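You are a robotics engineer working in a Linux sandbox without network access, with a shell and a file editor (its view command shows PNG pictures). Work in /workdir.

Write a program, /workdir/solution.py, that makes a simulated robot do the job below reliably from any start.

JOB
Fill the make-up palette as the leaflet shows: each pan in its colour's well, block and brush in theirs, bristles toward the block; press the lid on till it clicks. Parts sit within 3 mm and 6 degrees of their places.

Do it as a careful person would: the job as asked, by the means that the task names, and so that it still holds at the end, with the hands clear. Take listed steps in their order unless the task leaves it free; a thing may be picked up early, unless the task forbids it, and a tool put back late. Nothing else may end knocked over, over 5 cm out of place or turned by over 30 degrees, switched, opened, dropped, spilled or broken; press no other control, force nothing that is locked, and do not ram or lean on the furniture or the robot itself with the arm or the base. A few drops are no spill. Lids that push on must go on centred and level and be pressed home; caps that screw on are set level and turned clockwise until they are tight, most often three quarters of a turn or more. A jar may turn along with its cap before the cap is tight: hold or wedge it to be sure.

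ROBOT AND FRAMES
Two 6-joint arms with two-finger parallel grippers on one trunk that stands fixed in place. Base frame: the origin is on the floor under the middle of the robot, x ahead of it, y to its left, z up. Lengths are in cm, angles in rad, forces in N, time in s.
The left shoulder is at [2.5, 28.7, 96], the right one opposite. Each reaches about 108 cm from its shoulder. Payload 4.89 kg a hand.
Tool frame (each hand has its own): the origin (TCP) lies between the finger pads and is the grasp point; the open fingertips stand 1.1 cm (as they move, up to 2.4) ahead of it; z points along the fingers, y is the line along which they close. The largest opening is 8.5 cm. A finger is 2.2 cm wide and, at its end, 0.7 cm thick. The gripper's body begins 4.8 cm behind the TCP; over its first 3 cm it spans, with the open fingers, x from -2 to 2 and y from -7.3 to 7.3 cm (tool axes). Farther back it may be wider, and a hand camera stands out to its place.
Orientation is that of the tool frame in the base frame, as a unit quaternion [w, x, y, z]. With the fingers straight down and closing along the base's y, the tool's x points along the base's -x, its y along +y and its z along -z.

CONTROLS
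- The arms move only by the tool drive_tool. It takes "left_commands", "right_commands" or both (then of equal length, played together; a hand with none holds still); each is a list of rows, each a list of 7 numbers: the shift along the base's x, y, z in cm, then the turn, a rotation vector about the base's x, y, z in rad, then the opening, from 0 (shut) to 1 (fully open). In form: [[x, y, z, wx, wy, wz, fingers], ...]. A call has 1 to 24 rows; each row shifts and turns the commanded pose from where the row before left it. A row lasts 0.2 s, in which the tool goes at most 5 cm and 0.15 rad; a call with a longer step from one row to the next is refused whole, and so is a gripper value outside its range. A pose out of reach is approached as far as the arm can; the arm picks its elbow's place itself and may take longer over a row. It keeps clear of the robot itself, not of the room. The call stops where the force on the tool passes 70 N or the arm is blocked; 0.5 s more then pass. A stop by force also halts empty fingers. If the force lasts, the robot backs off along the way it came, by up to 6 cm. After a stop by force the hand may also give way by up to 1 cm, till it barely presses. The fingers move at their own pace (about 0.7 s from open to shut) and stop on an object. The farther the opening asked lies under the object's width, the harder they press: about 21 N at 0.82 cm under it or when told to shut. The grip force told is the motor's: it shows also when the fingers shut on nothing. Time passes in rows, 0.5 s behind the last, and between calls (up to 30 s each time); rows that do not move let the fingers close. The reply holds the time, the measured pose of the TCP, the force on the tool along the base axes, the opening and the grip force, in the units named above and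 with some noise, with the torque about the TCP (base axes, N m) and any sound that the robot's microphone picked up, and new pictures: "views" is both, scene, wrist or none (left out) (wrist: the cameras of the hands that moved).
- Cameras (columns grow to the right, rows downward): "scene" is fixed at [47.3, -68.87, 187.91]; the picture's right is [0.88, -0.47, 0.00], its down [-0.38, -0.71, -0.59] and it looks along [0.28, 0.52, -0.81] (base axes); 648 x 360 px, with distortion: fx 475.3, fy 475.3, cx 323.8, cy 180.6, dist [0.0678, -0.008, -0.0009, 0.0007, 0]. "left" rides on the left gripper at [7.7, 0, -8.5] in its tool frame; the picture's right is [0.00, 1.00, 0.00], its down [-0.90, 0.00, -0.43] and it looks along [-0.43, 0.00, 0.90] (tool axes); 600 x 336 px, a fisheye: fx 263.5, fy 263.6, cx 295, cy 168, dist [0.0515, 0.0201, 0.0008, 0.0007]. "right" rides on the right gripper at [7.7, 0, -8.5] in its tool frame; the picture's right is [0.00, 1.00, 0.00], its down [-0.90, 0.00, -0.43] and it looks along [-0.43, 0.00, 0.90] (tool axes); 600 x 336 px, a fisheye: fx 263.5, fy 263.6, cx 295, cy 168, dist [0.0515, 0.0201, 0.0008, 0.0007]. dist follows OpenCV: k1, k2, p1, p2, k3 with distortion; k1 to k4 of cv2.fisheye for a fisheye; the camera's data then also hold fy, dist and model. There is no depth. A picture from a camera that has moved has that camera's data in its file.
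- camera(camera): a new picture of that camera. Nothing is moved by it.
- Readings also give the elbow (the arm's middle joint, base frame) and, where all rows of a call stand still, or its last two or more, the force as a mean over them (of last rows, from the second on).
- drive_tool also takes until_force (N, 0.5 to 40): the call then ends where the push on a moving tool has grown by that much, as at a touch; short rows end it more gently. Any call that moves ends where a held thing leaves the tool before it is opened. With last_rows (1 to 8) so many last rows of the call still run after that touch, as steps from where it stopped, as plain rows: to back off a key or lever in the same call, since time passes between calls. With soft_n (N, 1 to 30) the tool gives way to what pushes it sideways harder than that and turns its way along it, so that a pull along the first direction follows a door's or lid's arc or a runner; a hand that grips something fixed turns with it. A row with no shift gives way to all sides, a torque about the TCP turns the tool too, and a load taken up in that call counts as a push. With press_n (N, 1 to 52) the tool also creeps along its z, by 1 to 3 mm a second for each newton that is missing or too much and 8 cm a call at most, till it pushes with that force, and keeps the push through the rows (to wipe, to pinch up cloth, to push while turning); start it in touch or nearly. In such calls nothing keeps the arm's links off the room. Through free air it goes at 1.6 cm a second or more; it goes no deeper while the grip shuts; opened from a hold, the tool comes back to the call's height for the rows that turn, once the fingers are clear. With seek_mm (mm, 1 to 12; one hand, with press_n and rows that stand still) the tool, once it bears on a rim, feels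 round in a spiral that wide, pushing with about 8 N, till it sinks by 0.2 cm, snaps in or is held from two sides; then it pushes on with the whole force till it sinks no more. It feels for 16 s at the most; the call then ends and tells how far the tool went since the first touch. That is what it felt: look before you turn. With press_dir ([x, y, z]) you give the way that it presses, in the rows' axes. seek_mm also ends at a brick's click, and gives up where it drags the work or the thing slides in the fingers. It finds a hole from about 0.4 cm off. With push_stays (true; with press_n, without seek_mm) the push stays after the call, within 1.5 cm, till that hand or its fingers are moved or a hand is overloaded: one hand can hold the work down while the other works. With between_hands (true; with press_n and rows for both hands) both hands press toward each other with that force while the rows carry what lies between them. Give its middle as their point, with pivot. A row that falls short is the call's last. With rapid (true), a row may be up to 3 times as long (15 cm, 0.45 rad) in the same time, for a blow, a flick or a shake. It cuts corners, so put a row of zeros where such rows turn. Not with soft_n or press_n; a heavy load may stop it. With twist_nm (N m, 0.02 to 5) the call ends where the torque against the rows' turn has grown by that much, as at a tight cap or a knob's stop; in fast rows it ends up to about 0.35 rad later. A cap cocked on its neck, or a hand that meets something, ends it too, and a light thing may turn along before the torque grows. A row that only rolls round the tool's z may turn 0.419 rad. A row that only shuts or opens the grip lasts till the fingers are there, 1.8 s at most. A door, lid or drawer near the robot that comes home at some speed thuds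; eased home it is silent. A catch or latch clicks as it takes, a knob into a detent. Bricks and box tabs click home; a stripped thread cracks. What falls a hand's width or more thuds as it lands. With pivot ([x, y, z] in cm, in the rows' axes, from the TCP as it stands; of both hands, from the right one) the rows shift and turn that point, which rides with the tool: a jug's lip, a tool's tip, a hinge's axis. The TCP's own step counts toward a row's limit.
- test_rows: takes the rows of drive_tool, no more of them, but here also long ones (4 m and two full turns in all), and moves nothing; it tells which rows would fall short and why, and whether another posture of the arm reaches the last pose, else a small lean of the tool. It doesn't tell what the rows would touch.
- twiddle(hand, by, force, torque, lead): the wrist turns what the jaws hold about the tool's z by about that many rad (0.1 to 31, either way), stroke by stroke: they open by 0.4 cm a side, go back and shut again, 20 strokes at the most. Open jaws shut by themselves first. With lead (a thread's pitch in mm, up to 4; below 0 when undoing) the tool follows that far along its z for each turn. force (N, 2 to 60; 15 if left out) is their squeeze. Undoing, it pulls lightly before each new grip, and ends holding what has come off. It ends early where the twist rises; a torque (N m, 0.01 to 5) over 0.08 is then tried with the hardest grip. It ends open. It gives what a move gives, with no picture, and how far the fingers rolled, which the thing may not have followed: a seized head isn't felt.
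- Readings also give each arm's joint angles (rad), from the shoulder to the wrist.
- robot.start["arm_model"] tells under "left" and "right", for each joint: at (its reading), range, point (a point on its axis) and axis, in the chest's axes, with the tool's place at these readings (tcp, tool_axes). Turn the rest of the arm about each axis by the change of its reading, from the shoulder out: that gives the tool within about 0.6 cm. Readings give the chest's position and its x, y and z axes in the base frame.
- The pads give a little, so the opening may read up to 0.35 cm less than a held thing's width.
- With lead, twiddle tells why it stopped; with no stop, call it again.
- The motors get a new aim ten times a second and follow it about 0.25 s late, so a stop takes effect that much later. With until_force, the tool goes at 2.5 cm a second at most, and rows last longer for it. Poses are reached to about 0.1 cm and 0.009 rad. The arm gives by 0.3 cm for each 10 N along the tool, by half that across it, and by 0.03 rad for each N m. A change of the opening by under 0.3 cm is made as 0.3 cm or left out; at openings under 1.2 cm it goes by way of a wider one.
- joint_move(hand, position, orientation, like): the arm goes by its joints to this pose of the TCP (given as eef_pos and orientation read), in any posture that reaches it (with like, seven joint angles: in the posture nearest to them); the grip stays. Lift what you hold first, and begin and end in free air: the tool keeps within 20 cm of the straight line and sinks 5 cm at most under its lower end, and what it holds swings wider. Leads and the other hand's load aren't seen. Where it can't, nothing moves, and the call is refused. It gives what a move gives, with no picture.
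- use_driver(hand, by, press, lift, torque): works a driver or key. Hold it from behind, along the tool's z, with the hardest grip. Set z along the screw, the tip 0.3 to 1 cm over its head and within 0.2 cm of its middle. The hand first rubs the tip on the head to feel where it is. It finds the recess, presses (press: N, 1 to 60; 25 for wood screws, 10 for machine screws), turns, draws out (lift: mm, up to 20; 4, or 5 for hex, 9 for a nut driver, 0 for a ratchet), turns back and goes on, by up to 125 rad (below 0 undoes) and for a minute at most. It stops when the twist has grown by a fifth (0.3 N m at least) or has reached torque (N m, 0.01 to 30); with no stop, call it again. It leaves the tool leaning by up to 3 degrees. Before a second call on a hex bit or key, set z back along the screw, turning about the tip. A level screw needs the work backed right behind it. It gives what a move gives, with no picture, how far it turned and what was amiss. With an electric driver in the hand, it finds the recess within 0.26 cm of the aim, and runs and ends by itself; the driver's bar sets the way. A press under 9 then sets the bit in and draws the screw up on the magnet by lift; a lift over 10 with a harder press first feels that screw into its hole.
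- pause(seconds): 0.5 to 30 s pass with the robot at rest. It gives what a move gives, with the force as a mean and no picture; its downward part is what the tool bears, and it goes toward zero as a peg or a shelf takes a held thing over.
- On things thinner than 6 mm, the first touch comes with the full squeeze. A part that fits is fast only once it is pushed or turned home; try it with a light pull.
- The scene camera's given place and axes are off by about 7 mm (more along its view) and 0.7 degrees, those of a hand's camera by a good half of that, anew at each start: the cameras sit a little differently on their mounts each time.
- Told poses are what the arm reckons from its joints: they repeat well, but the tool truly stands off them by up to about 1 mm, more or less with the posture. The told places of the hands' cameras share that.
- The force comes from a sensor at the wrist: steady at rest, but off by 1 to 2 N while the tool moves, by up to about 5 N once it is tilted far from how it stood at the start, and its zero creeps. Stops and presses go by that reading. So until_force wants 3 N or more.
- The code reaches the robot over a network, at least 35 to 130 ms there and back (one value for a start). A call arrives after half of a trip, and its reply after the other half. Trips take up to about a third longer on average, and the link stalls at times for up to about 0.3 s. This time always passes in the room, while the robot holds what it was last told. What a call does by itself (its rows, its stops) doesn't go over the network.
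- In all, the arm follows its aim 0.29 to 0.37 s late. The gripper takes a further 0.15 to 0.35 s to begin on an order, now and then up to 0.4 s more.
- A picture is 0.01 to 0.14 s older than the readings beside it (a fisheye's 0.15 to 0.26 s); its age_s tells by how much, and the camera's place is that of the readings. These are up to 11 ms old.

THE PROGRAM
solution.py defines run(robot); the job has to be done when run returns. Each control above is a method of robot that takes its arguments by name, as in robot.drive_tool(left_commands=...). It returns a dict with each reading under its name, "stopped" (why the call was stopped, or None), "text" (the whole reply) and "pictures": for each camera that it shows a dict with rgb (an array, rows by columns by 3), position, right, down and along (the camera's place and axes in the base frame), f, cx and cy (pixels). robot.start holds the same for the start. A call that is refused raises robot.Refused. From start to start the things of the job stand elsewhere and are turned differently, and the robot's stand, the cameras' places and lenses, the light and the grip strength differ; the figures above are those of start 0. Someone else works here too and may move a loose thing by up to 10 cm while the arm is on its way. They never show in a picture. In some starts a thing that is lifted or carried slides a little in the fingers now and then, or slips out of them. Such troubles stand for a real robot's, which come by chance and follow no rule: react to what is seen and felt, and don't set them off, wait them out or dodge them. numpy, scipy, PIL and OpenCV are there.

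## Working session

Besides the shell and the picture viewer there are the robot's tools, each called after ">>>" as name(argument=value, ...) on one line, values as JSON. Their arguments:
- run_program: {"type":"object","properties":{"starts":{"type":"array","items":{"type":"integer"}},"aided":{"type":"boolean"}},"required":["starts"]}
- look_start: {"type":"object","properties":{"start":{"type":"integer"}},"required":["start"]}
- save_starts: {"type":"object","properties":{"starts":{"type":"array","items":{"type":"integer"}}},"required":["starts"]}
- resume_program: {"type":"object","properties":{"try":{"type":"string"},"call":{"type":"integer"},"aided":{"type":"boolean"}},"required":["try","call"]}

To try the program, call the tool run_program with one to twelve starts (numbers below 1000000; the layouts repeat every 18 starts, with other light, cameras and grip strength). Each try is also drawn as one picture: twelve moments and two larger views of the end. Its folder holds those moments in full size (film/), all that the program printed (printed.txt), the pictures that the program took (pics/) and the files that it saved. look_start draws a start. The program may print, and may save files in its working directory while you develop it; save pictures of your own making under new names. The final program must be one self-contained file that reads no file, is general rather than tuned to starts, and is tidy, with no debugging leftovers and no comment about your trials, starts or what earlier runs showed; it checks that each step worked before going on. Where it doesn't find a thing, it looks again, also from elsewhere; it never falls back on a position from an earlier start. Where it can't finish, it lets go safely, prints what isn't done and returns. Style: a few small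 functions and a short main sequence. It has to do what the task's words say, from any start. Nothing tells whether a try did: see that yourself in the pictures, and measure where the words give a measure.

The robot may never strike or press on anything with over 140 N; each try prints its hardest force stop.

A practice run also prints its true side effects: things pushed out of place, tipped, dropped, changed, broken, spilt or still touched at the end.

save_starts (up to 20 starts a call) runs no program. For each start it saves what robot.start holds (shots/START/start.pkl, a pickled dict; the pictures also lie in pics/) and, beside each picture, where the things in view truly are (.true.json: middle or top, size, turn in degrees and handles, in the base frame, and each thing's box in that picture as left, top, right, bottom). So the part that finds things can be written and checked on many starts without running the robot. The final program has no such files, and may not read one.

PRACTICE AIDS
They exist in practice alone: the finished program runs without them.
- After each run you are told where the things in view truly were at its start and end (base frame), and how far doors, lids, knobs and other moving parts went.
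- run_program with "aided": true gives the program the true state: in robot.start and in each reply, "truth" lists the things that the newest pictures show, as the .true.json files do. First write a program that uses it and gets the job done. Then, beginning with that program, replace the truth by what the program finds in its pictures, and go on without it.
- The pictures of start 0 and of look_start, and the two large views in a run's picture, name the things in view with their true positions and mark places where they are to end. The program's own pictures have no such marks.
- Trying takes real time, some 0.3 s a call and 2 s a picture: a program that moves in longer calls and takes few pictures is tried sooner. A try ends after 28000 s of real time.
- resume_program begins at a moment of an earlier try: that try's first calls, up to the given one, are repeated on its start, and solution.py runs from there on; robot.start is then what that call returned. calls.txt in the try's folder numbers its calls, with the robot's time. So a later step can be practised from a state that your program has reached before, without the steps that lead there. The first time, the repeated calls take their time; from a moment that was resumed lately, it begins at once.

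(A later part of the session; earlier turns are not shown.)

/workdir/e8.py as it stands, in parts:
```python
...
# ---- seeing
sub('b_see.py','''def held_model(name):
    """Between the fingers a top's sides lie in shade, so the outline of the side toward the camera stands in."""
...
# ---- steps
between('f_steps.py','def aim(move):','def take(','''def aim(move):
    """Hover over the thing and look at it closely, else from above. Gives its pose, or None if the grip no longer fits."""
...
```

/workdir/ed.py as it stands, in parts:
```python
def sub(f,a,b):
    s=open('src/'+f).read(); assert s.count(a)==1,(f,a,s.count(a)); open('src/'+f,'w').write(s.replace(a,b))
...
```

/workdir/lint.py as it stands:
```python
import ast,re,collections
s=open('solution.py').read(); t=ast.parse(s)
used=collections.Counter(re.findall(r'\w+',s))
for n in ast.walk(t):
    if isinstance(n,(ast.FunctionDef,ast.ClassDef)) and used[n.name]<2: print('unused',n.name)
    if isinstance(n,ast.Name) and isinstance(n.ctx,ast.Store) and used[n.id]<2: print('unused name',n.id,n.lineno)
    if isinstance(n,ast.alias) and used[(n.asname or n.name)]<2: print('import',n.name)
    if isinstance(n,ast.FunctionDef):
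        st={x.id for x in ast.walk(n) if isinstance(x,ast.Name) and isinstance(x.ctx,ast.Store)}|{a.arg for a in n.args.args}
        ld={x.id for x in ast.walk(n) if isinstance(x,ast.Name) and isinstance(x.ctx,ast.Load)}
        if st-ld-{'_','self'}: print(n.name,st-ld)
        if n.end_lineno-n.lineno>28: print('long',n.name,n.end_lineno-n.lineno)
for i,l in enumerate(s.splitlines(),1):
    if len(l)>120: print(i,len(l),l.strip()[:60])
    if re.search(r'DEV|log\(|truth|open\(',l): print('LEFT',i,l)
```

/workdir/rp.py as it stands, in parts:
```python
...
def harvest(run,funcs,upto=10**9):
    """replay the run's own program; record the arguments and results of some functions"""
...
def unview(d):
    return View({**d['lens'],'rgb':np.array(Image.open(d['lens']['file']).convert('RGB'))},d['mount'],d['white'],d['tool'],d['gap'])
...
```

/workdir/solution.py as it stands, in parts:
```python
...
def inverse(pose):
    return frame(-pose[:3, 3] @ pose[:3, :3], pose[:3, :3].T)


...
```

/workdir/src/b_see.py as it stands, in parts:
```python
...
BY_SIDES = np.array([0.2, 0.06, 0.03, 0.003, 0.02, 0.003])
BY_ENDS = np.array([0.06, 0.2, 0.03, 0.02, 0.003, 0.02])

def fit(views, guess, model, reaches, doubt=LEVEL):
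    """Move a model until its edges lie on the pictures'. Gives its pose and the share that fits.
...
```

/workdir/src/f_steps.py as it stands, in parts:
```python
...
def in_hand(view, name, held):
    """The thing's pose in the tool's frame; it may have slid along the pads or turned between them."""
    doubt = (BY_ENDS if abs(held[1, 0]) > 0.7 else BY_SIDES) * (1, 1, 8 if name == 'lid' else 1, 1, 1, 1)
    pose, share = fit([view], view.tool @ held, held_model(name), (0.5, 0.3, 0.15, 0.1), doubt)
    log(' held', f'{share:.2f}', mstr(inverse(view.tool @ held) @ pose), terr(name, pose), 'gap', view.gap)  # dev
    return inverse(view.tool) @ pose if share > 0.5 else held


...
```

```bash
cd /workdir; cat > e9.py <<'E'
from ed import *
sub('b_see.py',"BY_ENDS = np.array([0.06, 0.2, 0.03, 0.02, 0.003, 0.02])","BY_ENDS = np.array([0.06, 0.01, 0.01, 0, 0, 0.02])")
sub('f_steps.py',"(BY_ENDS if abs(held[1, 0]) > 0.7 else BY_SIDES) * (1, 1, 8 if name == 'lid' else 1, 1, 1, 1)","BY_ENDS if abs(held[1, 0]) > 0.7 else BY_SIDES * (1, 1, 8 if name == 'lid' else 1, 1, 1, 1)")
E
python3 e9.py; cat > t73.py <<'E'
from rp import *
for run in ['025_start0','025_start13','025_start17','025_start2','025_start5','025_start9']:
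    H=harvest(run,['in_hand'])
    r=H[0]; v=unview(r['args'][0]); held=r['args'][2]
    t=r['truth'].get('lid')
    print(run,t and (t['centre'],t['yaw'],t.get('tilt')), (v.tool@held)[:3,3].round(2))
    pose,share=fit([v],v.tool@held,lid_model,(0.5,0.3,0.15,0.1),BY_ENDS)
    e=inverse(v.tool@held)@pose
    print('   ',f'{share:.2f}',e[:3,3].round(2),np.degrees(Rotation.from_matrix(e[:3,:3]).as_rotvec()).round(1),pose[:3,3].round(2))
E
python3 t73.py | grep -v 'Not in'; python3 mk.py; tail -22 solution.py | head -3
```

```text
Once more: the left camera could not be tuned.
025_start0 ([90.6, 4.7, 78.6], -89.0, 0) [90.51  4.71 76.86]
    0.73 [-0.03  0.01  0.02] [0.  0.  0.1] [90.53  4.73 76.89]
025_start13 ([90.0, 6.9, 78.7], -90.0, 0) [90.05  7.04 76.88]
    0.60 [-0.04 -0.03 -0.01] [ 0. -0.  0.] [90.02  7.08 76.87]
025_start17 ([92.8, 10.2, 78.6], -85.0, 0) [92.8  10.23 76.75]
    0.65 [-0.09 -0.01 -0.  ] [0.  0.  0.1] [92.78 10.31 76.75]
025_start2 ([88.0, 10.3, 78.7], -91.0, 0) [87.9  10.24 76.94]
    0.57 [-0.03 -0.    0.  ] [-0.  0. -0.] [87.89 10.26 76.94]
025_start5 ([93.3, 14.0, 78.7], -86.0, 0) [93.24 13.99 76.94]
    0.40 [-0.07 -0.01 -0.  ] [ 0.  -0.  -0.4] [93.22 14.06 76.94]
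025_start9 ([92.6, 5.9, 78.6], 87.0, 1) [92.56  5.79 76.91]
    0.61 [ 0.17 -0.02 -0.  ] [-0.   0.  -0.5] [92.53  5.62 76.9 ]
1670 lines
DROPS = {}; DEV.update(abort=3, only=['lid'], ends=1)
def pretend(scene, name):
    if name in DEV.get('flip', {}):
```

>>> run_program(starts=[0,2,5,9,13,17], aided=true)

```text
start 0: the program ran to its end; ended at 136 s after 40 calls; force stops 0; side effects: none; picture: runs/026_start0/film.png
truly, at the start (base frame, cm): palette case middle [94.5, 7.4, 75.0], turned -91.0 degrees; white pan middle [84.6, -30.4, 74.6], turned 144.0 degrees; beige pan middle [81.2, 44.2, 74.6], turned -21.0 degrees; brown pan middle [79.4, -29.9, 74.6], turned -173.0 degrees; black pan middle [91.9, 34.8, 75.0], turned -103.0 degrees; yellow pan middle [79.0, 36.5, 75.0], turned 167.0 degrees; orange pan middle [89.9, -30.3, 74.6], turned -83.0 degrees; red pan middle [90.2, 28.7, 75.0], turned -170.0 degrees; pink pan middle [86.1, -14.2, 75.0], turned -100.0 degrees; green pan middle [91.0, -14.9, 75.0], turned 160.0 degrees; teal pan middle [85.0, 28.1, 75.0], turned 99.0 degrees; blue pan middle [75.7, 41.9, 74.6], turned 95.0 degrees; purple pan middle [80.3, -14.2, 75.0], turned -91.0 degrees; blending block middle [97.2, 27.1, 75.1], turned -35.0 degrees; lip brush middle [96.8, -17.3, 75.0], turned -6.0 degrees; palette lid middle [73.9, 7.7, 75.9], turned -93.0 degrees
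truly, at the end (base frame, cm): palette case middle [94.6, 7.4, 75.0], turned -91.0 degrees; white pan middle [84.6, -30.4, 74.6], turned 144.0 degrees; beige pan middle [81.2, 44.2, 74.6], turned -21.0 degrees; brown pan middle [79.4, -29.9, 74.6], turned -173.0 degrees; black pan middle [91.9, 34.8, 75.0], turned -103.0 degrees; yellow pan middle [79.0, 36.5, 75.0], turned 167.0 degrees; orange pan middle [89.9, -30.3, 74.6], turned -83.0 degrees; red pan middle [90.2, 28.7, 75.0], turned -170.0 degrees; pink pan middle [86.1, -14.2, 75.0], turned -100.0 degrees; green pan middle [91.0, -14.9, 75.0], turned 160.0 degrees; teal pan middle [85.0, 28.1, 75.0], turned 99.0 degrees; blue pan middle [75.7, 41.9, 74.6], turned 95.0 degrees; purple pan middle [80.3, -14.2, 75.0], turned -91.0 degrees; blending block middle [97.2, 27.1, 75.1], turned -35.0 degrees; lip brush middle [96.8, -17.3, 75.0], turned -6.0 degrees; palette lid middle [94.6, 7.4, 76.7], turned -91.0 degrees
Not in place: black, brown, beige, white, pink, red, orange, yellow, purple, blue, teal, green, brush, block

start 2: the program ran to its end; ended at 143 s after 42 calls; force stops 0; side effects: none; picture: runs/026_start2/film.png
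truly, at the start (base frame, cm): palette case middle [88.0, 10.4, 75.0], turned 89.0 degrees; white pan middle [86.0, -18.5, 75.0], turned 9.0 degrees; beige pan middle [80.8, 46.8, 74.6], turned -88.0 degrees; brown pan middle [81.5, -18.7, 75.0], turned -88.0 degrees; black pan middle [86.9, 39.8, 75.0], turned -103.0 degrees; yellow pan middle [75.3, 39.8, 75.0], turned -87.0 degrees; orange pan middle [76.7, -24.1, 74.6], turned -91.0 degrees; red pan middle [88.7, 26.4, 74.6], turned 24.0 degrees; pink pan middle [81.1, -9.2, 75.0], turned -100.0 degrees; green pan middle [99.8, -14.2, 74.6], turned -121.0 degrees; teal pan middle [77.3, 34.4, 75.0], turned -57.0 degrees; blue pan middle [70.7, 46.2, 74.6], turned 53.0 degrees; purple pan middle [75.3, -9.2, 75.0], turned -91.0 degrees; blending block middle [100.4, 37.7, 74.8], turned 101.0 degrees; lip brush middle [92.4, -8.8, 75.0], turned -40.0 degrees; palette lid middle [69.5, 13.8, 75.9], turned -87.0 degrees
truly, at the end (base frame, cm): palette case middle [88.0, 10.3, 75.0], turned 90.0 degrees; white pan middle [86.0, -18.5, 75.0], turned 9.0 degrees; beige pan middle [80.8, 46.8, 74.6], turned -88.0 degrees; brown pan middle [81.5, -18.7, 75.0], turned -88.0 degrees; black pan middle [86.9, 39.8, 75.0], turned -103.0 degrees; yellow pan middle [75.3, 39.8, 75.0], turned -87.0 degrees; orange pan middle [76.7, -24.1, 74.6], turned -91.0 degrees; red pan middle [88.7, 26.4, 74.6], turned 24.0 degrees; pink pan middle [81.1, -9.2, 75.0], turned -100.0 degrees; green pan middle [99.8, -14.2, 74.6], turned -121.0 degrees; teal pan middle [77.3, 34.4, 75.0], turned -57.0 degrees; blue pan middle [70.7, 46.2, 74.6], turned 53.0 degrees; purple pan middle [75.3, -9.2, 75.0], turned -91.0 degrees; blending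 block middle [100.4, 37.7, 74.8], turned 101.0 degrees; lip brush middle [92.4, -8.8, 75.0], turned -40.0 degrees; palette lid middle [88.0, 10.3, 76.7], turned -90.0 degrees
Not in place: black, brown, beige, white, pink, red, orange, yellow, purple, blue, teal, green, brush, block

start 5: the program ran to its end; ended at 143 s after 40 calls; force stops 0; side effects: none; picture: runs/026_start5/film.png
truly, at the start (base frame, cm): palette case middle [93.2, 13.9, 75.0], turned -86.0 degrees; white pan middle [85.5, -15.3, 75.0], turned -71.0 degrees; beige pan middle [86.3, 41.6, 75.0], turned 32.0 degrees; brown pan middle [80.5, -25.7, 74.6], turned 165.0 degrees; black pan middle [91.3, 39.8, 75.0], turned -103.0 degrees; yellow pan middle [76.3, 48.9, 74.6], turned -178.0 degrees; orange pan middle [80.3, -16.7, 75.0], turned -160.0 degrees; red pan middle [91.2, 33.2, 75.0], turned -81.0 degrees; pink pan middle [86.1, -9.2, 75.0], turned -100.0 degrees; green pan middle [91.9, -9.2, 75.0], turned -79.0 degrees; teal pan middle [86.1, 32.7, 75.0], turned -30.0 degrees; blue pan middle [79.6, 33.3, 75.0], turned -78.0 degrees; purple pan middle [80.3, -9.2, 75.0], turned -91.0 degrees; blending block middle [106.9, 37.1, 74.8], turned 167.0 degrees; lip brush middle [98.0, -8.7, 75.0], turned -163.0 degrees; palette lid middle [73.8, 12.9, 75.9], turned -94.0 degrees
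truly, at the end (base frame, cm): palette case middle [93.2, 13.9, 75.0], turned -86.0 degrees; white pan middle [85.5, -15.3, 75.0], turned -71.0 degrees; beige pan middle [86.3, 41.6, 75.0], turned 32.0 degrees; brown pan middle [80.5, -25.7, 74.6], turned 165.0 degrees; black pan middle [91.3, 39.8, 75.0], turned -103.0 degrees; yellow pan middle [76.3, 48.9, 74.6], turned -178.0 degrees; orange pan middle [80.3, -16.7, 75.0], turned -160.0 degrees; red pan middle [91.2, 33.2, 75.0], turned -81.0 degrees; pink pan middle [86.1, -9.2, 75.0], turned -100.0 degrees; green pan middle [91.9, -9.2, 75.0], turned -79.0 degrees; teal pan middle [86.1, 32.7, 75.0], turned -30.0 degrees; blue pan middle [79.6, 33.3, 75.0], turned -78.0 degrees; purple pan middle [80.3, -9.2, 75.0], turned -91.0 degrees; blending block middle [106.9, 37.1, 74.8], turned 167.0 degrees; lip brush middle [98.0, -8.7, 75.0], turned -163.0 degrees; palette lid middle [93.2, 13.9, 76.7], turned -86.0 degrees
Not in place: black, brown, beige, white, pink, red, orange, yellow, purple, blue, teal, green, brush, block

start 9: the program ran to its end; ended at 139 s after 40 calls; force stops 0; side effects: none; picture: runs/026_start9/film.png
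truly, at the start (base frame, cm): palette case middle [92.5, 6.0, 75.0], turned -93.0 degrees; white pan middle [90.1, -27.6, 74.6], turned -68.0 degrees; beige pan middle [86.1, 34.8, 75.0], turned -90.0 degrees; brown pan middle [84.6, -29.8, 74.6], turned 28.0 degrees; black pan middle [91.9, 34.8, 75.0], turned -103.0 degrees; yellow pan middle [86.1, 42.1, 74.6], turned -49.0 degrees; orange pan middle [90.5, -19.8, 75.0], turned -109.0 degrees; red pan middle [91.9, 28.2, 75.0], turned -81.0 degrees; pink pan middle [86.1, -14.2, 75.0], turned -100.0 degrees; green pan middle [91.9, -14.2, 75.0], turned -79.0 degrees; teal pan middle [86.4, 26.3, 75.0], turned -167.0 degrees; blue pan middle [79.6, 25.8, 75.0], turned -95.0 degrees; purple pan middle [80.3, -14.2, 75.0], turned -91.0 degrees; blending block middle [96.8, 31.5, 75.1], turned -84.0 degrees; lip brush middle [96.8, -17.3, 75.0], turned -6.0 degrees; palette lid middle [74.2, 5.4, 75.9], turned 93.0 degrees
truly, at the end (base frame, cm): palette case middle [92.6, 6.0, 75.0], turned -93.0 degrees; white pan middle [90.1, -27.6, 74.6], turned -68.0 degrees; beige pan middle [86.1, 34.8, 75.0], turned -90.0 degrees; brown pan middle [84.6, -29.8, 74.6], turned 28.0 degrees; black pan middle [91.9, 34.8, 75.0], turned -103.0 degrees; yellow pan middle [86.1, 42.1, 74.6], turned -49.0 degrees; orange pan middle [90.5, -19.8, 75.0], turned -109.0 degrees; red pan middle [91.9, 28.2, 75.0], turned -81.0 degrees; pink pan middle [86.1, -14.2, 75.0], turned -100.0 degrees; green pan middle [91.9, -14.2, 75.0], turned -79.0 degrees; teal pan middle [86.4, 26.3, 75.0], turned -167.0 degrees; blue pan middle [79.6, 25.8, 75.0], turned -95.0 degrees; purple pan middle [80.3, -14.2, 75.0], turned -91.0 degrees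; blending block middle [96.8, 31.5, 75.1], turned -84.0 degrees; lip brush middle [96.8, -17.3, 75.0], turned -6.0 degrees; palette lid middle [92.6, 6.0, 76.7], turned 87.0 degrees
Not in place: black, brown, beige, white, pink, red, orange, yellow, purple, blue, teal, green, brush, block

start 13: the program ran to its end; ended at 138 s after 40 calls; force stops 0; side effects: none; picture: runs/026_start13/film.png
truly, at the start (base frame, cm): palette case middle [90.0, 6.8, 75.0], turned -90.0 degrees; white pan middle [80.7, -29.6, 74.6], turned -120.0 degrees; beige pan middle [73.7, 41.3, 74.6], turned -12.0 degrees; brown pan middle [81.1, -20.8, 75.0], turned -76.0 degrees; black pan middle [86.9, 34.8, 75.0], turned -103.0 degrees; yellow pan middle [82.0, 42.2, 74.6], turned 139.0 degrees; orange pan middle [75.0, -23.2, 75.0], turned -107.0 degrees; red pan middle [86.1, 25.6, 75.0], turned 158.0 degrees; pink pan middle [81.1, -14.2, 75.0], turned -100.0 degrees; green pan middle [86.9, -14.2, 75.0], turned -79.0 degrees; teal pan middle [78.2, 27.1, 75.0], turned 149.0 degrees; blue pan middle [73.5, 28.5, 75.0], turned -80.0 degrees; purple pan middle [75.3, -14.2, 75.0], turned -91.0 degrees; blending block middle [91.8, 31.5, 75.1], turned -84.0 degrees; lip brush middle [91.8, -17.3, 75.0], turned -6.0 degrees; palette lid middle [68.7, 5.4, 75.9], turned -85.0 degrees
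truly, at the end (base frame, cm): palette case middle [90.0, 6.8, 75.0], turned -90.0 degrees; white pan middle [80.7, -29.6, 74.6], turned -120.0 degrees; beige pan middle [73.7, 41.3, 74.6], turned -12.0 degrees; brown pan middle [81.1, -20.8, 75.0], turned -76.0 degrees; black pan middle [86.9, 34.8, 75.0], turned -103.0 degrees; yellow pan middle [82.0, 42.2, 74.6], turned 139.0 degrees; orange pan middle [75.0, -23.2, 75.0], turned -107.0 degrees; red pan middle [86.1, 25.6, 75.0], turned 158.0 degrees; pink pan middle [81.1, -14.2, 75.0], turned -100.0 degrees; green pan middle [86.9, -14.2, 75.0], turned -79.0 degrees; teal pan middle [78.2, 27.1, 75.0], turned 149.0 degrees; blue pan middle [73.5, 28.5, 75.0], turned -80.0 degrees; purple pan middle [75.3, -14.2, 75.0], turned -91.0 degrees; blending block middle [91.8, 31.5, 75.1], turned -84.0 degrees; lip brush middle [91.8, -17.3, 75.0], turned -6.0 degrees; palette lid middle [90.0, 6.8, 76.7], turned -90.0 degrees
Not in place: black, brown, beige, white, pink, red, orange, yellow, purple, blue, teal, green, brush, block

start 17: the program ran to its end; ended at 140 s after 41 calls; force stops 0; side effects: none; picture: runs/026_start17/film.png
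truly, at the start (base frame, cm): palette case middle [92.8, 10.2, 75.0], turned -86.0 degrees; white pan middle [80.3, -15.8, 75.0], turned -77.0 degrees; beige pan middle [85.1, 39.7, 75.0], turned -92.0 degrees; brown pan middle [87.3, -14.3, 75.0], turned 95.0 degrees; black pan middle [90.9, 39.5, 75.0], turned -105.0 degrees; yellow pan middle [79.3, 40.0, 75.0], turned -89.0 degrees; orange pan middle [85.9, -25.5, 74.6], turned 52.0 degrees; red pan middle [90.6, 32.9, 75.0], turned -84.0 degrees; pink pan middle [86.1, -9.2, 75.0], turned -100.0 degrees; green pan middle [92.8, -12.5, 75.0], turned 112.0 degrees; teal pan middle [85.9, 32.8, 75.0], turned 100.0 degrees; blue pan middle [79.0, 33.4, 75.0], turned -81.0 degrees; purple pan middle [80.3, -9.2, 75.0], turned -91.0 degrees; blending block middle [96.5, 31.9, 75.1], turned 85.0 degrees; lip brush middle [96.8, -12.3, 75.0], turned -6.0 degrees; palette lid middle [73.5, 11.6, 75.9], turned -90.0 degrees
truly, at the end (base frame, cm): palette case middle [92.8, 10.2, 75.0], turned -86.0 degrees; white pan middle [80.3, -15.8, 75.0], turned -77.0 degrees; beige pan middle [85.1, 39.7, 75.0], turned -92.0 degrees; brown pan middle [87.3, -14.3, 75.0], turned 95.0 degrees; black pan middle [90.9, 39.5, 75.0], turned -105.0 degrees; yellow pan middle [79.3, 40.0, 75.0], turned -89.0 degrees; orange pan middle [85.9, -25.5, 74.6], turned 52.0 degrees; red pan middle [90.6, 32.9, 75.0], turned -84.0 degrees; pink pan middle [86.1, -9.2, 75.0], turned -100.0 degrees; green pan middle [92.8, -12.5, 75.0], turned 112.0 degrees; teal pan middle [85.9, 32.8, 75.0], turned 100.0 degrees; blue pan middle [79.0, 33.4, 75.0], turned -81.0 degrees; purple pan middle [80.3, -9.2, 75.0], turned -91.0 degrees; blending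 block middle [96.5, 31.9, 75.1], turned 85.0 degrees; lip brush middle [96.8, -12.3, 75.0], turned -6.0 degrees; palette lid middle [92.8, 10.2, 76.7], turned -86.0 degrees
Not in place: black, brown, beige, white, pink, red, orange, yellow, purple, blue, teal, green, brush, block
```

```bash
cd /workdir; python3 lg.py '026*'; sed -i "s/^DROPS = .*/DROPS = {}; DEV.update(abort=14)/" src/dev.py; python3 mk.py final; python3 lint.py | grep -v np.log; grep -n "DEV\|log(\|# dev\|sabotage\|pretend" solution.py | grep -v 'np.log'; awk 'length>120' solution.py | wc -l
```

```text
== runs/026_start0/log.txt
 [survey]
28 77s lid  L15/-3>-1c2.4 lid:0.68/-0.,0.02 g4.99 h0.66/-0.13 i0.11 !HEARD snap press-0.31
end 37 129s
== runs/026_start13/log.txt
 case:0.98/-0.42,-0.22 [survey]
28 78s lid  L5/5>0c2.3 lid:0.72/-0.01,-0.02 g5.02 h0.61/-0.05 i0.05 !HEARD snap press-0.33
end 37 130s
== runs/026_start17/log.txt
 [survey]
29 80s lid  L5/0>4c2.3 lid:0.69/0.04,0.03 g4.99 h0.52/-0.1 i0.11 !HEARD snap press-0.03
end 38 133s
== runs/026_start2/log.txt
 [survey] sits* beige 0.53 0.57 22.5 sits* white 0.50 0.41 9.3 sits* block 0.81 0.89 5.5
28 78s lid  L0/3>-1c2.1 lid:0.67/0.27,0.09 g5.01 h0.56/-0.06 i0.42 i0.19 !HEARD snap press-0.2
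end 39 136s
== runs/026_start5/log.txt
 [survey]
28 81s lid  L5/-4>4c2.2 lid:0.68/-0.,0.02 g5.0 h0.58/-0.09 i0.11 !HEARD snap press-0.31
end 37 135s
== runs/026_start9/log.txt
 [survey] sits* block 0.48 1.47 10.4
28 77s lid  L10/3>-3c2.4 g5.0 h0.59/0.11 i0.08 !HEARD snap press-0.31
end 37 131s
1577 lines
unused run
0
```

>>> run_program(starts=[110,111,112,113,114,115,122,123,124,125,126,127], aided=false)

```text
start 110: the program ran to its end; ended at 666 s after 224 calls; force stops 0; side effects: none; picture: runs/027_start110/film.png
truly, at the start (base frame, cm): palette case middle [88.0, 10.4, 75.0], turned 89.0 degrees; white pan middle [86.0, -18.5, 75.0], turned 9.0 degrees; beige pan middle [80.8, 46.9, 74.6], turned -88.0 degrees; brown pan middle [81.5, -18.7, 75.0], turned -88.0 degrees; black pan middle [86.9, 39.8, 75.0], turned -103.0 degrees; yellow pan middle [75.3, 39.8, 75.0], turned -87.0 degrees; orange pan middle [76.8, -24.1, 74.6], turned -91.0 degrees; red pan middle [88.7, 26.5, 74.6], turned 24.0 degrees; pink pan middle [81.1, -9.2, 75.0], turned -100.0 degrees; green pan middle [99.8, -14.2, 74.6], turned -121.0 degrees; teal pan middle [77.3, 34.4, 75.0], turned -57.0 degrees; blue pan middle [70.7, 46.2, 74.6], turned 53.0 degrees; purple pan middle [75.3, -9.2, 75.0], turned -91.0 degrees; blending block middle [100.4, 37.8, 74.8], turned 101.0 degrees; lip brush middle [92.4, -8.8, 75.0], turned -40.0 degrees; palette lid middle [69.5, 13.8, 75.9], turned -87.0 degrees
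truly, at the end (base frame, cm): palette case middle [88.2, 10.7, 75.0], turned 90.0 degrees; white pan middle [83.8, 1.3, 75.4], turned 180.0 degrees; beige pan middle [83.8, 5.7, 75.4], turned 90.0 degrees; brown pan middle [83.8, 10.1, 75.4], turned -90.0 degrees; black pan middle [83.9, 14.5, 75.4], turned -90.0 degrees; yellow pan middle [88.2, 1.3, 75.4], turned -90.0 degrees; orange pan middle [88.2, 5.7, 75.4], turned -90.0 degrees; red pan middle [88.2, 10.1, 75.4], turned 90.0 degrees; pink pan middle [88.2, 14.5, 75.4], turned -90.0 degrees; green pan middle [92.6, 1.3, 75.4], turned -180.0 degrees; teal pan middle [92.6, 5.7, 75.4], turned -90.0 degrees; blue pan middle [92.6, 10.1, 75.4], turned 90.0 degrees; purple pan middle [92.7, 14.5, 75.4], turned -90.0 degrees; blending block middle [84.5, 19.3, 75.5], turned 180.0 degrees; lip brush middle [90.8, 19.3, 75.8], turned 90.0 degrees; palette lid middle [88.2, 10.7, 76.7], turned -90.0 degrees
Once more: the black is not where it was.
The palette is filled and shut.

start 111: the program ran to its end; ended at 714 s after 270 calls; force stops 0; side effects: none; picture: runs/027_start111/film.png
truly, at the start (base frame, cm): palette case middle [88.6, 13.0, 75.0], turned -93.0 degrees; white pan middle [74.7, -14.0, 75.0], turned -77.0 degrees; beige pan middle [81.7, 49.1, 74.6], turned -172.0 degrees; brown pan middle [84.8, -23.4, 74.6], turned 154.0 degrees; black pan middle [84.8, 39.4, 75.0], turned -136.0 degrees; yellow pan middle [73.6, 41.5, 75.0], turned 19.0 degrees; orange pan middle [78.9, -25.8, 74.6], turned 45.0 degrees; red pan middle [86.9, 33.2, 75.0], turned -81.0 degrees; pink pan middle [81.1, -9.2, 75.0], turned -100.0 degrees; green pan middle [96.8, -3.7, 74.6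], turned -150.0 degrees; teal pan middle [81.1, 33.2, 75.0], turned -89.0 degrees; blue pan middle [75.3, 33.2, 75.0], turned -78.0 degrees; purple pan middle [75.3, -9.2, 75.0], turned -91.0 degrees; blending block middle [92.3, 31.1, 75.1], turned 90.0 degrees; lip brush middle [97.5, -12.1, 74.6], turned 175.0 degrees; palette lid middle [68.4, 13.5, 75.9], turned -83.0 degrees
truly, at the end (base frame, cm): palette case middle [88.6, 13.5, 75.0], turned -93.0 degrees; white pan middle [93.5, 22.6, 75.4], turned -93.0 degrees; beige pan middle [93.2, 18.2, 75.4], turned 177.0 degrees; yellow pan middle [89.1, 22.8, 75.4], turned -3.0 degrees; orange pan middle [88.8, 18.5, 75.4], turned 87.0 degrees; green pan middle [84.7, 23.1, 75.4], turned -93.0 degrees; teal pan middle [84.5, 18.7, 75.4], turned -93.0 degrees; blending block middle [92.3, 31.0, 74.8], turned 91.0 degrees; palette lid middle [68.4, 13.5, 75.9], turned -83.0 degrees
Once more: the case is not where it was.
Once more: the case is not to be seen.
Once more: the case is not to be seen.
Once more: the case is not to be seen.
Once more: the case is not to be seen.
Once more: the case is not to be seen.
Once more: the case is not to be seen.
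Once more: the case is not to be seen.
Not in place: block, lid

start 112: the program ran to its end; ended at 606 s after 228 calls; force stops 0; side effects: none; picture: runs/027_start112/film.png
truly, at the start (base frame, cm): palette case middle [87.6, 22.3, 75.0], turned -88.0 degrees; white pan middle [86.8, -10.7, 75.0], turned 13.0 degrees; beige pan middle [81.1, 49.8, 75.0], turned -90.0 degrees; brown pan middle [77.4, -11.6, 75.6], turned 176.0 degrees; black pan middle [84.4, 56.8, 74.6], turned -49.0 degrees; yellow pan middle [73.8, 50.9, 75.0], turned 49.0 degrees; orange pan middle [88.7, -0.2, 75.0], turned -113.0 degrees; red pan middle [89.8, 41.1, 75.0], turned -88.0 degrees; pink pan middle [80.2, -4.9, 75.0], turned -10.0 degrees; green pan middle [101.9, -4.3, 74.6], turned -73.0 degrees; teal pan middle [81.1, 43.2, 75.0], turned -89.0 degrees; blue pan middle [75.0, 41.0, 75.0], turned -81.0 degrees; purple pan middle [80.2, -10.6, 75.0], turned -2.0 degrees; blending block middle [92.7, 47.4, 75.1], turned -175.0 degrees; lip brush middle [83.3, 5.8, 75.0], turned 84.0 degrees; palette lid middle [67.8, 24.6, 75.9], turned -90.0 degrees
truly, at the end (base frame, cm): palette case middle [86.8, 25.6, 75.0], turned -88.0 degrees; white pan middle [90.9, 35.2, 75.4], turned 2.0 degrees; beige pan middle [91.0, 30.7, 75.4], turned -88.0 degrees; brown pan middle [91.1, 26.4, 75.4], turned -179.0 degrees; black pan middle [91.3, 22.0, 75.4], turned 2.0 degrees; yellow pan middle [86.5, 35.0, 75.4], turned -88.0 degrees; orange pan middle [86.7, 30.6, 75.4], turned -88.0 degrees; red pan middle [86.7, 26.2, 75.4], turned -178.0 degrees; pink pan middle [86.9, 21.9, 75.4], turned 2.0 degrees; green pan middle [82.1, 34.9, 75.4], turned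 2.0 degrees; teal pan middle [82.2, 30.5, 75.4], turned -88.0 degrees; blue pan middle [82.4, 26.1, 75.4], turned -178.0 degrees; purple pan middle [82.5, 21.7, 75.4], turned 2.0 degrees; blending block middle [90.9, 17.2, 75.5], turned -178.0 degrees; lip brush middle [84.8, 17.0, 75.8], turned -88.0 degrees; palette lid middle [86.8, 25.6, 76.7], turned -88.0 degrees
Once more: the left camera could not be tuned.
The palette is filled and shut.

start 113: the program ran to its end; ended at 505 s after 190 calls; force stops 0; side effects: none; picture: runs/027_start113/film.png
truly, at the start (base frame, cm): palette case middle [93.2, 13.9, 75.0], turned -86.0 degrees; white pan middle [85.5, -15.3, 75.0], turned -71.0 degrees; beige pan middle [86.3, 41.6, 75.0], turned 32.0 degrees; brown pan middle [80.5, -25.7, 74.6], turned 165.0 degrees; black pan middle [91.3, 39.8, 75.0], turned -103.0 degrees; yellow pan middle [76.3, 48.9, 74.6], turned -178.0 degrees; orange pan middle [80.3, -16.7, 75.0], turned -160.0 degrees; red pan middle [91.2, 33.2, 75.0], turned -81.0 degrees; pink pan middle [86.1, -9.2, 75.0], turned -100.0 degrees; green pan middle [91.9, -9.2, 75.0], turned -79.0 degrees; teal pan middle [86.1, 32.7, 75.0], turned -30.0 degrees; blue pan middle [79.6, 33.3, 75.0], turned -78.0 degrees; purple pan middle [80.3, -9.2, 75.0], turned -91.0 degrees; blending block middle [106.9, 37.1, 74.8], turned 167.0 degrees; lip brush middle [98.0, -8.7, 75.0], turned -163.0 degrees; palette lid middle [73.8, 12.9, 75.9], turned -94.0 degrees
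truly, at the end (base frame, cm): palette case middle [93.3, 14.3, 75.0], turned -86.0 degrees; white pan middle [97.1, 24.0, 75.4], turned 4.0 degrees; beige pan middle [97.3, 19.6, 75.4], turned 94.0 degrees; brown pan middle [97.6, 15.2, 75.4], turned -176.0 degrees; black pan middle [97.9, 10.8, 75.4], turned -86.0 degrees; yellow pan middle [92.6, 23.7, 75.4], turned -176.0 degrees; orange pan middle [93.0, 19.3, 75.4], turned -86.0 degrees; red pan middle [93.2, 14.9, 75.4], turned -86.0 degrees; pink pan middle [93.6, 10.5, 75.4], turned -86.0 degrees; green pan middle [88.2, 23.4, 75.4], turned -86.0 degrees; teal pan middle [88.6, 19.0, 75.4], turned 4.0 degrees; blue pan middle [88.9, 14.6, 75.4], turned -86.0 degrees; purple pan middle [89.2, 10.2, 75.4], turned -86.0 degrees; blending block middle [97.7, 6.0, 75.5], turned -176.0 degrees; lip brush middle [91.7, 5.6, 75.8], turned -86.0 degrees; palette lid middle [93.3, 14.3, 76.7], turned -86.0 degrees
The palette is filled and shut.

start 114: the program ran to its end; ended at 686 s after 238 calls; force stops 0; side effects: none; picture: runs/027_start114/film.png
truly, at the start (base frame, cm): palette case middle [86.8, 5.8, 75.0], turned -91.0 degrees; white pan middle [75.3, -20.8, 75.0], turned -77.0 degrees; beige pan middle [74.0, 34.0, 75.0], turned -38.0 degrees; brown pan middle [78.0, -27.4, 74.6], turned -106.0 degrees; black pan middle [86.9, 34.8, 75.0], turned -103.0 degrees; yellow pan middle [71.6, 41.9, 74.6], turned 33.0 degrees; orange pan middle [82.7, -21.9, 75.0], turned 124.0 degrees; red pan middle [86.9, 28.2, 75.0], turned -81.0 degrees; pink pan middle [81.1, -14.2, 75.0], turned -100.0 degrees; green pan middle [97.1, -13.3, 74.6], turned 88.0 degrees; teal pan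 middle [81.1, 28.2, 75.0], turned -89.0 degrees; blue pan middle [75.3, 28.2, 75.0], turned -78.0 degrees; purple pan middle [75.3, -14.2, 75.0], turned -91.0 degrees; blending block middle [98.8, 33.0, 74.8], turned 63.0 degrees; lip brush middle [104.6, -19.0, 74.6], turned -172.0 degrees; palette lid middle [69.3, 9.4, 75.9], turned -88.0 degrees
truly, at the end (base frame, cm): palette case middle [86.7, 5.9, 75.0], turned -92.0 degrees; white pan middle [91.5, 15.1, 75.4], turned -92.0 degrees; beige pan middle [91.3, 10.7, 75.4], turned 178.0 degrees; brown pan middle [91.1, 6.3, 75.4], turned -2.0 degrees; black pan middle [90.9, 2.0, 75.4], turned -92.0 degrees; yellow pan middle [87.1, 15.3, 75.4], turned 88.0 degrees; orange pan middle [86.9, 10.9, 75.4], turned 88.0 degrees; red pan middle [86.7, 6.5, 75.4], turned -92.0 degrees; pink pan middle [86.6, 2.1, 75.4], turned -92.0 degrees; green pan middle [82.7, 15.5, 75.4], turned 88.0 degrees; teal pan middle [82.5, 11.1, 75.4], turned -92.0 degrees; blue pan middle [82.4, 6.6, 75.4], turned -92.0 degrees; purple pan middle [82.2, 2.3, 75.4], turned -92.0 degrees; blending block middle [90.2, -2.9, 75.5], turned 88.0 degrees; lip brush middle [84.2, -2.6, 75.8], turned -92.0 degrees; palette lid middle [86.7, 5.9, 76.7], turned -92.0 degrees
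Once more: the fingers did not get round the brush.
The palette is filled and shut.

start 115: the program ran to its end; ended at 515 s after 190 calls; force stops 0; side effects: none; picture: runs/027_start115/film.png
truly, at the start (base frame, cm): palette case middle [88.4, 14.6, 75.0], turned -90.0 degrees; white pan middle [83.7, -20.2, 74.6], turned -47.0 degrees; beige pan middle [80.4, 52.3, 74.6], turned -169.0 degrees; brown pan middle [80.0, -11.7, 75.0], turned -74.0 degrees; black pan middle [85.1, 44.4, 75.0], turned -1.0 degrees; yellow pan middle [75.3, 44.8, 75.0], turned -87.0 degrees; orange pan middle [85.8, -11.5, 75.0], turned -92.0 degrees; red pan middle [86.9, 38.2, 75.0], turned -81.0 degrees; pink pan middle [79.8, -5.1, 75.0], turned -98.0 degrees; green pan middle [85.6, -4.9, 75.0], turned -77.0 degrees; teal pan middle [81.1, 38.2, 75.0], turned -89.0 degrees; blue pan middle [73.5, 37.6, 75.0], turned -83.0 degrees; purple pan middle [74.0, -5.3, 75.0], turned -89.0 degrees; blending block middle [91.8, 41.5, 75.1], turned -84.0 degrees; lip brush middle [90.6, -7.9, 75.0], turned -4.0 degrees; palette lid middle [69.9, 18.8, 75.9], turned -92.0 degrees
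truly, at the end (base frame, cm): palette case middle [88.5, 15.0, 75.0], turned -90.0 degrees; white pan middle [92.9, 24.4, 75.4], turned 0.0 degrees; beige pan middle [92.9, 20.0, 75.4], turned 90.0 degrees; brown pan middle [92.8, 15.6, 75.4], turned -90.0 degrees; black pan middle [92.8, 11.2, 75.4], turned 0.0 degrees; yellow pan middle [88.5, 24.4, 75.4], turned -90.0 degrees; orange pan middle [88.5, 20.0, 75.4], turned -90.0 degrees; red pan middle [88.5, 15.6, 75.4], turned -90.0 degrees; pink pan middle [88.4, 11.3, 75.4], turned -89.0 degrees; green pan middle [84.1, 24.5, 75.4], turned -90.0 degrees; teal pan middle [84.1, 20.0, 75.4], turned -90.0 degrees; blue pan middle [84.1, 15.7, 75.4], turned -90.0 degrees; purple pan middle [84.1, 11.2, 75.4], turned -90.0 degrees; blending block middle [92.2, 6.5, 75.5], turned -90.0 degrees; lip brush middle [86.1, 6.4, 75.8], turned -90.0 degrees; palette lid middle [88.5, 15.0, 76.7], turned -90.0 degrees
The palette is filled and shut.

start 122: the program ran to its end; ended at 561 s after 207 calls; force stops 0; side effects: none; picture: runs/027_start122/film.png
truly, at the start (base frame, cm): palette case middle [92.5, 11.3, 75.0], turned -90.0 degrees; white pan middle [90.0, -22.4, 74.6], turned -161.0 degrees; beige pan middle [86.1, 39.8, 75.0], turned -90.0 degrees; brown pan middle [81.5, -15.0, 75.0], turned -123.0 degrees; black pan middle [91.9, 39.8, 75.0], turned -103.0 degrees; yellow pan middle [86.5, 49.1, 74.6], turned 158.0 degrees; orange pan middle [91.9, -15.8, 75.0], turned -94.0 degrees; red pan middle [91.7, 31.1, 75.0], turned 111.0 degrees; pink pan middle [86.1, -9.2, 75.0], turned -100.0 degrees; green pan middle [91.9, -9.2, 75.0], turned -79.0 degrees; teal pan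 middle [85.9, 30.5, 75.0], turned -4.0 degrees; blue pan middle [79.1, 35.5, 75.0], turned -138.0 degrees; purple pan middle [80.3, -9.2, 75.0], turned -91.0 degrees; blending block middle [96.8, 36.5, 75.1], turned -84.0 degrees; lip brush middle [96.8, -12.3, 75.0], turned -6.0 degrees; palette lid middle [72.8, 12.6, 75.9], turned -94.0 degrees
truly, at the end (base frame, cm): palette case middle [92.7, 11.7, 75.0], turned -91.0 degrees; white pan middle [97.3, 21.0, 75.4], turned 179.0 degrees; beige pan middle [97.2, 16.5, 75.4], turned -91.0 degrees; brown pan middle [97.1, 12.2, 75.4], turned -91.0 degrees; black pan middle [97.0, 7.8, 75.4], turned -91.0 degrees; yellow pan middle [92.9, 21.0, 75.4], turned 179.0 degrees; orange pan middle [92.8, 16.7, 75.4], turned -1.0 degrees; red pan middle [92.7, 12.2, 75.4], turned 179.0 degrees; pink pan middle [92.7, 7.8, 75.4], turned -91.0 degrees; green pan middle [88.6, 21.1, 75.4], turned -91.0 degrees; teal pan middle [88.4, 16.7, 75.4], turned -91.0 degrees; blue pan middle [88.4, 12.3, 75.4], turned -1.0 degrees; purple pan middle [88.3, 7.9, 75.4], turned -91.0 degrees; blending block middle [96.3, 3.0, 75.5], turned -91.0 degrees; lip brush middle [90.3, 3.1, 75.8], turned -91.0 degrees; palette lid middle [92.7, 11.7, 76.7], turned -91.0 degrees
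The palette is filled and shut.

start 123: the program ran to its end; ended at 598 s after 220 calls; force stops 0; side effects: none; picture: runs/027_start123/film.png
truly, at the start (base frame, cm): palette case middle [87.9, 20.7, 75.0], turned -87.0 degrees; white pan middle [75.9, -3.6, 75.0], turned 172.0 degrees; beige pan middle [77.4, 48.1, 75.0], turned -36.0 degrees; brown pan middle [80.3, -14.8, 74.6], turned 93.0 degrees; black pan middle [86.9, 49.8, 75.0], turned -103.0 degrees; yellow pan middle [71.8, 56.8, 74.6], turned -24.0 degrees; orange pan middle [86.1, -12.5, 74.6], turned 77.0 degrees; red pan middle [90.0, 44.2, 75.0], turned -30.0 degrees; pink pan middle [81.1, 0.8, 75.0], turned -100.0 degrees; green pan middle [99.6, -3.5, 74.6], turned -49.0 degrees; teal pan middle [84.7, 56.1, 74.6], turned -179.0 degrees; blue pan middle [75.3, 43.2, 75.0], turned -78.0 degrees; purple pan middle [75.3, 0.8, 75.0], turned -91.0 degrees; blending block middle [102.7, 47.8, 74.8], turned 178.0 degrees; lip brush middle [87.0, -1.5, 75.0], turned 157.0 degrees; palette lid middle [68.4, 23.1, 75.9], turned -86.0 degrees
truly, at the end (base frame, cm): palette case middle [87.7, 21.2, 75.0], turned -88.0 degrees; white pan middle [91.7, 30.7, 75.4], turned -88.0 degrees; beige pan middle [91.9, 26.3, 75.4], turned -88.0 degrees; brown pan middle [92.0, 21.9, 75.4], turned 92.0 degrees; black pan middle [92.2, 17.5, 75.4], turned -87.0 degrees; yellow pan middle [87.3, 30.5, 75.4], turned -88.0 degrees; orange pan middle [87.5, 26.1, 75.4], turned 92.0 degrees; red pan middle [87.7, 21.7, 75.4], turned 2.0 degrees; pink pan middle [87.9, 17.3, 75.4], turned -88.0 degrees; green pan middle [82.9, 30.4, 75.4], turned 2.0 degrees; teal pan middle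 [83.1, 26.0, 75.4], turned 92.0 degrees; blue pan middle [83.3, 21.6, 75.4], turned -88.0 degrees; purple pan middle [83.5, 17.2, 75.4], turned -88.0 degrees; blending block middle [91.8, 12.7, 75.5], turned -177.0 degrees; lip brush middle [85.8, 12.5, 75.8], turned -88.0 degrees; palette lid middle [87.7, 21.2, 76.7], turned -88.0 degrees
The palette is filled and shut.

start 124: the program ran to its end; ended at 507 s after 186 calls; force stops 0; side effects: none; picture: runs/027_start124/film.png
truly, at the start (base frame, cm): palette case middle [89.5, 18.2, 75.0], turned -84.0 degrees; white pan middle [80.1, -9.1, 75.0], turned -59.0 degrees; beige pan middle [81.1, 44.8, 75.0], turned -90.0 degrees; brown pan middle [74.4, -18.0, 74.6], turned 87.0 degrees; black pan middle [86.9, 44.8, 75.0], turned -103.0 degrees; yellow pan middle [76.9, 54.3, 74.6], turned 39.0 degrees; orange pan middle [74.6, -12.3, 75.0], turned 47.0 degrees; red pan middle [86.0, 35.6, 75.0], turned -160.0 degrees; pink pan middle [81.1, -4.2, 75.0], turned -100.0 degrees; green pan middle [86.9, -4.2, 75.0], turned -79.0 degrees; teal pan middle [80.5, 35.8, 75.0], turned -70.0 degrees; blue pan middle [74.8, 36.6, 75.0], turned -145.0 degrees; purple pan middle [75.3, -4.2, 75.0], turned -91.0 degrees; blending block middle [91.8, 41.5, 75.1], turned -84.0 degrees; lip brush middle [91.8, -7.3, 75.0], turned -6.0 degrees; palette lid middle [70.4, 17.3, 75.9], turned -91.0 degrees
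truly, at the end (base frame, cm): palette case middle [89.5, 18.4, 75.0], turned -84.0 degrees; white pan middle [92.9, 28.2, 75.4], turned 6.0 degrees; beige pan middle [93.3, 23.8, 75.4], turned -85.0 degrees; brown pan middle [93.8, 19.4, 75.4], turned -174.0 degrees; black pan middle [94.2, 15.1, 75.4], turned -85.0 degrees; yellow pan middle [88.6, 27.7, 75.4], turned 6.0 degrees; orange pan middle [89.0, 23.4, 75.4], turned 96.0 degrees; red pan middle [89.4, 19.0, 75.4], turned -84.0 degrees; pink pan middle [89.9, 14.6, 75.4], turned -85.0 degrees; green pan middle [84.2, 27.3, 75.4], turned -85.0 degrees; teal pan middle [84.6, 22.9, 75.4], turned 5.0 degrees; blue pan middle [85.1, 18.6, 75.4], turned 95.0 degrees; purple pan middle [85.5, 14.2, 75.4], turned -84.0 degrees; blending block middle [94.1, 10.3, 75.5], turned -85.0 degrees; lip brush middle [88.0, 9.7, 75.8], turned -85.0 degrees; palette lid middle [89.5, 18.4, 76.7], turned -84.0 degrees
The palette is filled and shut.

start 125: the program ran to its end; ended at 538 s after 201 calls; force stops 0; side effects: none; picture: runs/027_start125/film.png
truly, at the start (base frame, cm): palette case middle [92.8, 10.2, 75.0], turned -86.0 degrees; white pan middle [80.3, -15.8, 75.0], turned -77.0 degrees; beige pan middle [85.1, 39.7, 75.0], turned -92.0 degrees; brown pan middle [87.3, -14.3, 75.0], turned 95.0 degrees; black pan middle [90.9, 39.5, 75.0], turned -105.0 degrees; yellow pan middle [79.3, 40.0, 75.0], turned -89.0 degrees; orange pan middle [85.9, -25.5, 74.6], turned 52.0 degrees; red pan middle [90.6, 32.9, 75.0], turned -84.0 degrees; pink pan middle [86.1, -9.2, 75.0], turned -100.0 degrees; green pan middle [92.8, -12.5, 75.0], turned 112.0 degrees; teal pan middle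 [85.9, 32.8, 75.0], turned 100.0 degrees; blue pan middle [79.0, 33.4, 75.0], turned -81.0 degrees; purple pan middle [80.3, -9.2, 75.0], turned -91.0 degrees; blending block middle [96.5, 31.9, 75.1], turned 85.0 degrees; lip brush middle [96.8, -12.3, 75.0], turned -6.0 degrees; palette lid middle [73.5, 11.6, 75.9], turned -90.0 degrees
truly, at the end (base frame, cm): palette case middle [93.0, 10.6, 75.0], turned -87.0 degrees; white pan middle [96.9, 20.2, 75.4], turned -87.0 degrees; beige pan middle [97.1, 15.8, 75.4], turned -87.0 degrees; brown pan middle [97.4, 11.5, 75.4], turned 93.0 degrees; black pan middle [97.6, 7.1, 75.4], turned -87.0 degrees; yellow pan middle [92.5, 20.0, 75.4], turned -87.0 degrees; orange pan middle [92.7, 15.6, 75.4], turned 93.0 degrees; red pan middle [93.0, 11.2, 75.4], turned -87.0 degrees; pink pan middle [93.2, 6.8, 75.4], turned -87.0 degrees; green pan middle [88.1, 19.8, 75.4], turned -177.0 degrees; teal pan middle [88.4, 15.4, 75.4], turned 93.0 degrees; blue pan middle [88.6, 11.0, 75.4], turned -87.0 degrees; purple pan middle [88.9, 6.6, 75.4], turned -87.0 degrees; blending block middle [97.3, 2.3, 75.5], turned 93.0 degrees; lip brush middle [91.2, 1.9, 75.8], turned -87.0 degrees; palette lid middle [93.0, 10.6, 76.7], turned -87.0 degrees
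The palette is filled and shut.

start 126: the program ran to its end; ended at 579 s after 219 calls; force stops 0; side effects: none; picture: runs/027_start126/film.png
truly, at the start (base frame, cm): palette case middle [94.5, 7.4, 75.0], turned -91.0 degrees; white pan middle [84.6, -30.4, 74.6], turned 144.0 degrees; beige pan middle [81.2, 44.2, 74.6], turned -21.0 degrees; brown pan middle [79.4, -29.9, 74.6], turned -173.0 degrees; black pan middle [91.9, 34.8, 75.0], turned -103.0 degrees; yellow pan middle [79.0, 36.5, 75.0], turned 167.0 degrees; orange pan middle [89.9, -30.3, 74.6], turned -83.0 degrees; red pan middle [90.2, 28.7, 75.0], turned -170.0 degrees; pink pan middle [86.1, -14.2, 75.0], turned -100.0 degrees; green pan middle [91.0, -14.9, 75.0], turned 160.0 degrees; teal pan middle [85.0, 28.1, 75.0], turned 99.0 degrees; blue pan middle [75.7, 41.9, 74.6], turned 95.0 degrees; purple pan middle [80.3, -14.2, 75.0], turned -91.0 degrees; blending block middle [97.2, 27.1, 75.1], turned -35.0 degrees; lip brush middle [96.8, -17.3, 75.0], turned -6.0 degrees; palette lid middle [73.9, 7.7, 75.9], turned -93.0 degrees
truly, at the end (base frame, cm): palette case middle [95.1, 8.0, 75.0], turned -93.0 degrees; white pan middle [99.9, 17.2, 75.4], turned -92.0 degrees; beige pan middle [99.6, 12.8, 75.4], turned -3.0 degrees; brown pan middle [99.4, 8.4, 75.4], turned -93.0 degrees; black pan middle [99.3, 4.1, 75.4], turned -93.0 degrees; yellow pan middle [95.5, 17.4, 75.4], turned 177.0 degrees; orange pan middle [95.3, 13.0, 75.4], turned -3.0 degrees; red pan middle [95.1, 8.6, 75.4], turned 177.0 degrees; pink pan middle [94.9, 4.2, 75.4], turned -93.0 degrees; green pan middle [91.1, 17.6, 75.4], turned 177.0 degrees; teal pan middle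 [90.9, 13.2, 75.4], turned 87.0 degrees; blue pan middle [90.7, 8.8, 75.4], turned -2.0 degrees; purple pan middle [90.5, 4.4, 75.4], turned -93.0 degrees; blending block middle [98.5, -0.7, 75.5], turned -3.0 degrees; lip brush middle [92.4, -0.4, 75.8], turned -93.0 degrees; palette lid middle [95.1, 8.0, 76.7], turned -93.0 degrees
The palette is filled and shut.

start 127: the program ran to its end; ended at 564 s after 208 calls; force stops 0; side effects: none; picture: runs/027_start127/film.png
truly, at the start (base frame, cm): palette case middle [86.7, 0.9, 75.0], turned -89.0 degrees; white pan middle [75.3, -25.8, 75.0], turned -77.0 degrees; beige pan middle [80.5, 39.3, 74.6], turned -44.0 degrees; brown pan middle [84.2, -33.0, 74.6], turned 25.0 degrees; black pan middle [86.9, 29.8, 75.0], turned -103.0 degrees; yellow pan middle [77.1, 28.8, 75.0], turned 93.0 degrees; orange pan middle [82.5, -26.1, 75.0], turned 159.0 degrees; red pan middle [87.8, 21.0, 75.0], turned 12.0 degrees; pink pan middle [81.1, -19.2, 75.0], turned -100.0 degrees; green pan middle [101.6, -23.3, 74.6], turned 88.0 degrees; teal pan middle [81.1, 23.2, 75.0], turned -89.0 degrees; blue pan middle [75.3, 23.2, 75.0], turned -78.0 degrees; purple pan middle [75.3, -19.2, 75.0], turned -91.0 degrees; blending block middle [91.8, 26.5, 75.1], turned -84.0 degrees; lip brush middle [91.8, -22.3, 75.0], turned -6.0 degrees; palette lid middle [68.5, 3.2, 75.9], turned -95.0 degrees
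truly, at the end (base frame, cm): palette case middle [87.2, 1.5, 75.0], turned -90.0 degrees; white pan middle [91.6, 10.8, 75.4], turned 0.0 degrees; beige pan middle [91.5, 6.4, 75.4], turned -90.0 degrees; brown pan middle [91.5, 2.0, 75.4], turned 90.0 degrees; black pan middle [91.5, -2.3, 75.4], turned -90.0 degrees; yellow pan middle [87.2, 10.9, 75.4], turned 90.0 degrees; orange pan middle [87.2, 6.4, 75.4], turned 180.0 degrees; red pan middle [87.1, 2.0, 75.4], turned 0.0 degrees; pink pan middle [87.2, -2.3, 75.4], turned -90.0 degrees; green pan middle [82.8, 10.9, 75.4], turned 90.0 degrees; teal pan middle [82.8, 6.5, 75.4], turned -90.0 degrees; blue pan middle [82.8, 2.1, 75.4], turned -90.0 degrees; purple pan middle [82.8, -2.3, 75.4], turned -90.0 degrees; blending block middle [91.0, -7.1, 75.5], turned -90.0 degrees; lip brush middle [84.8, -7.1, 75.8], turned -90.0 degrees; palette lid middle [87.2, 1.5, 76.7], turned -90.0 degrees
The palette is filled and shut.
```

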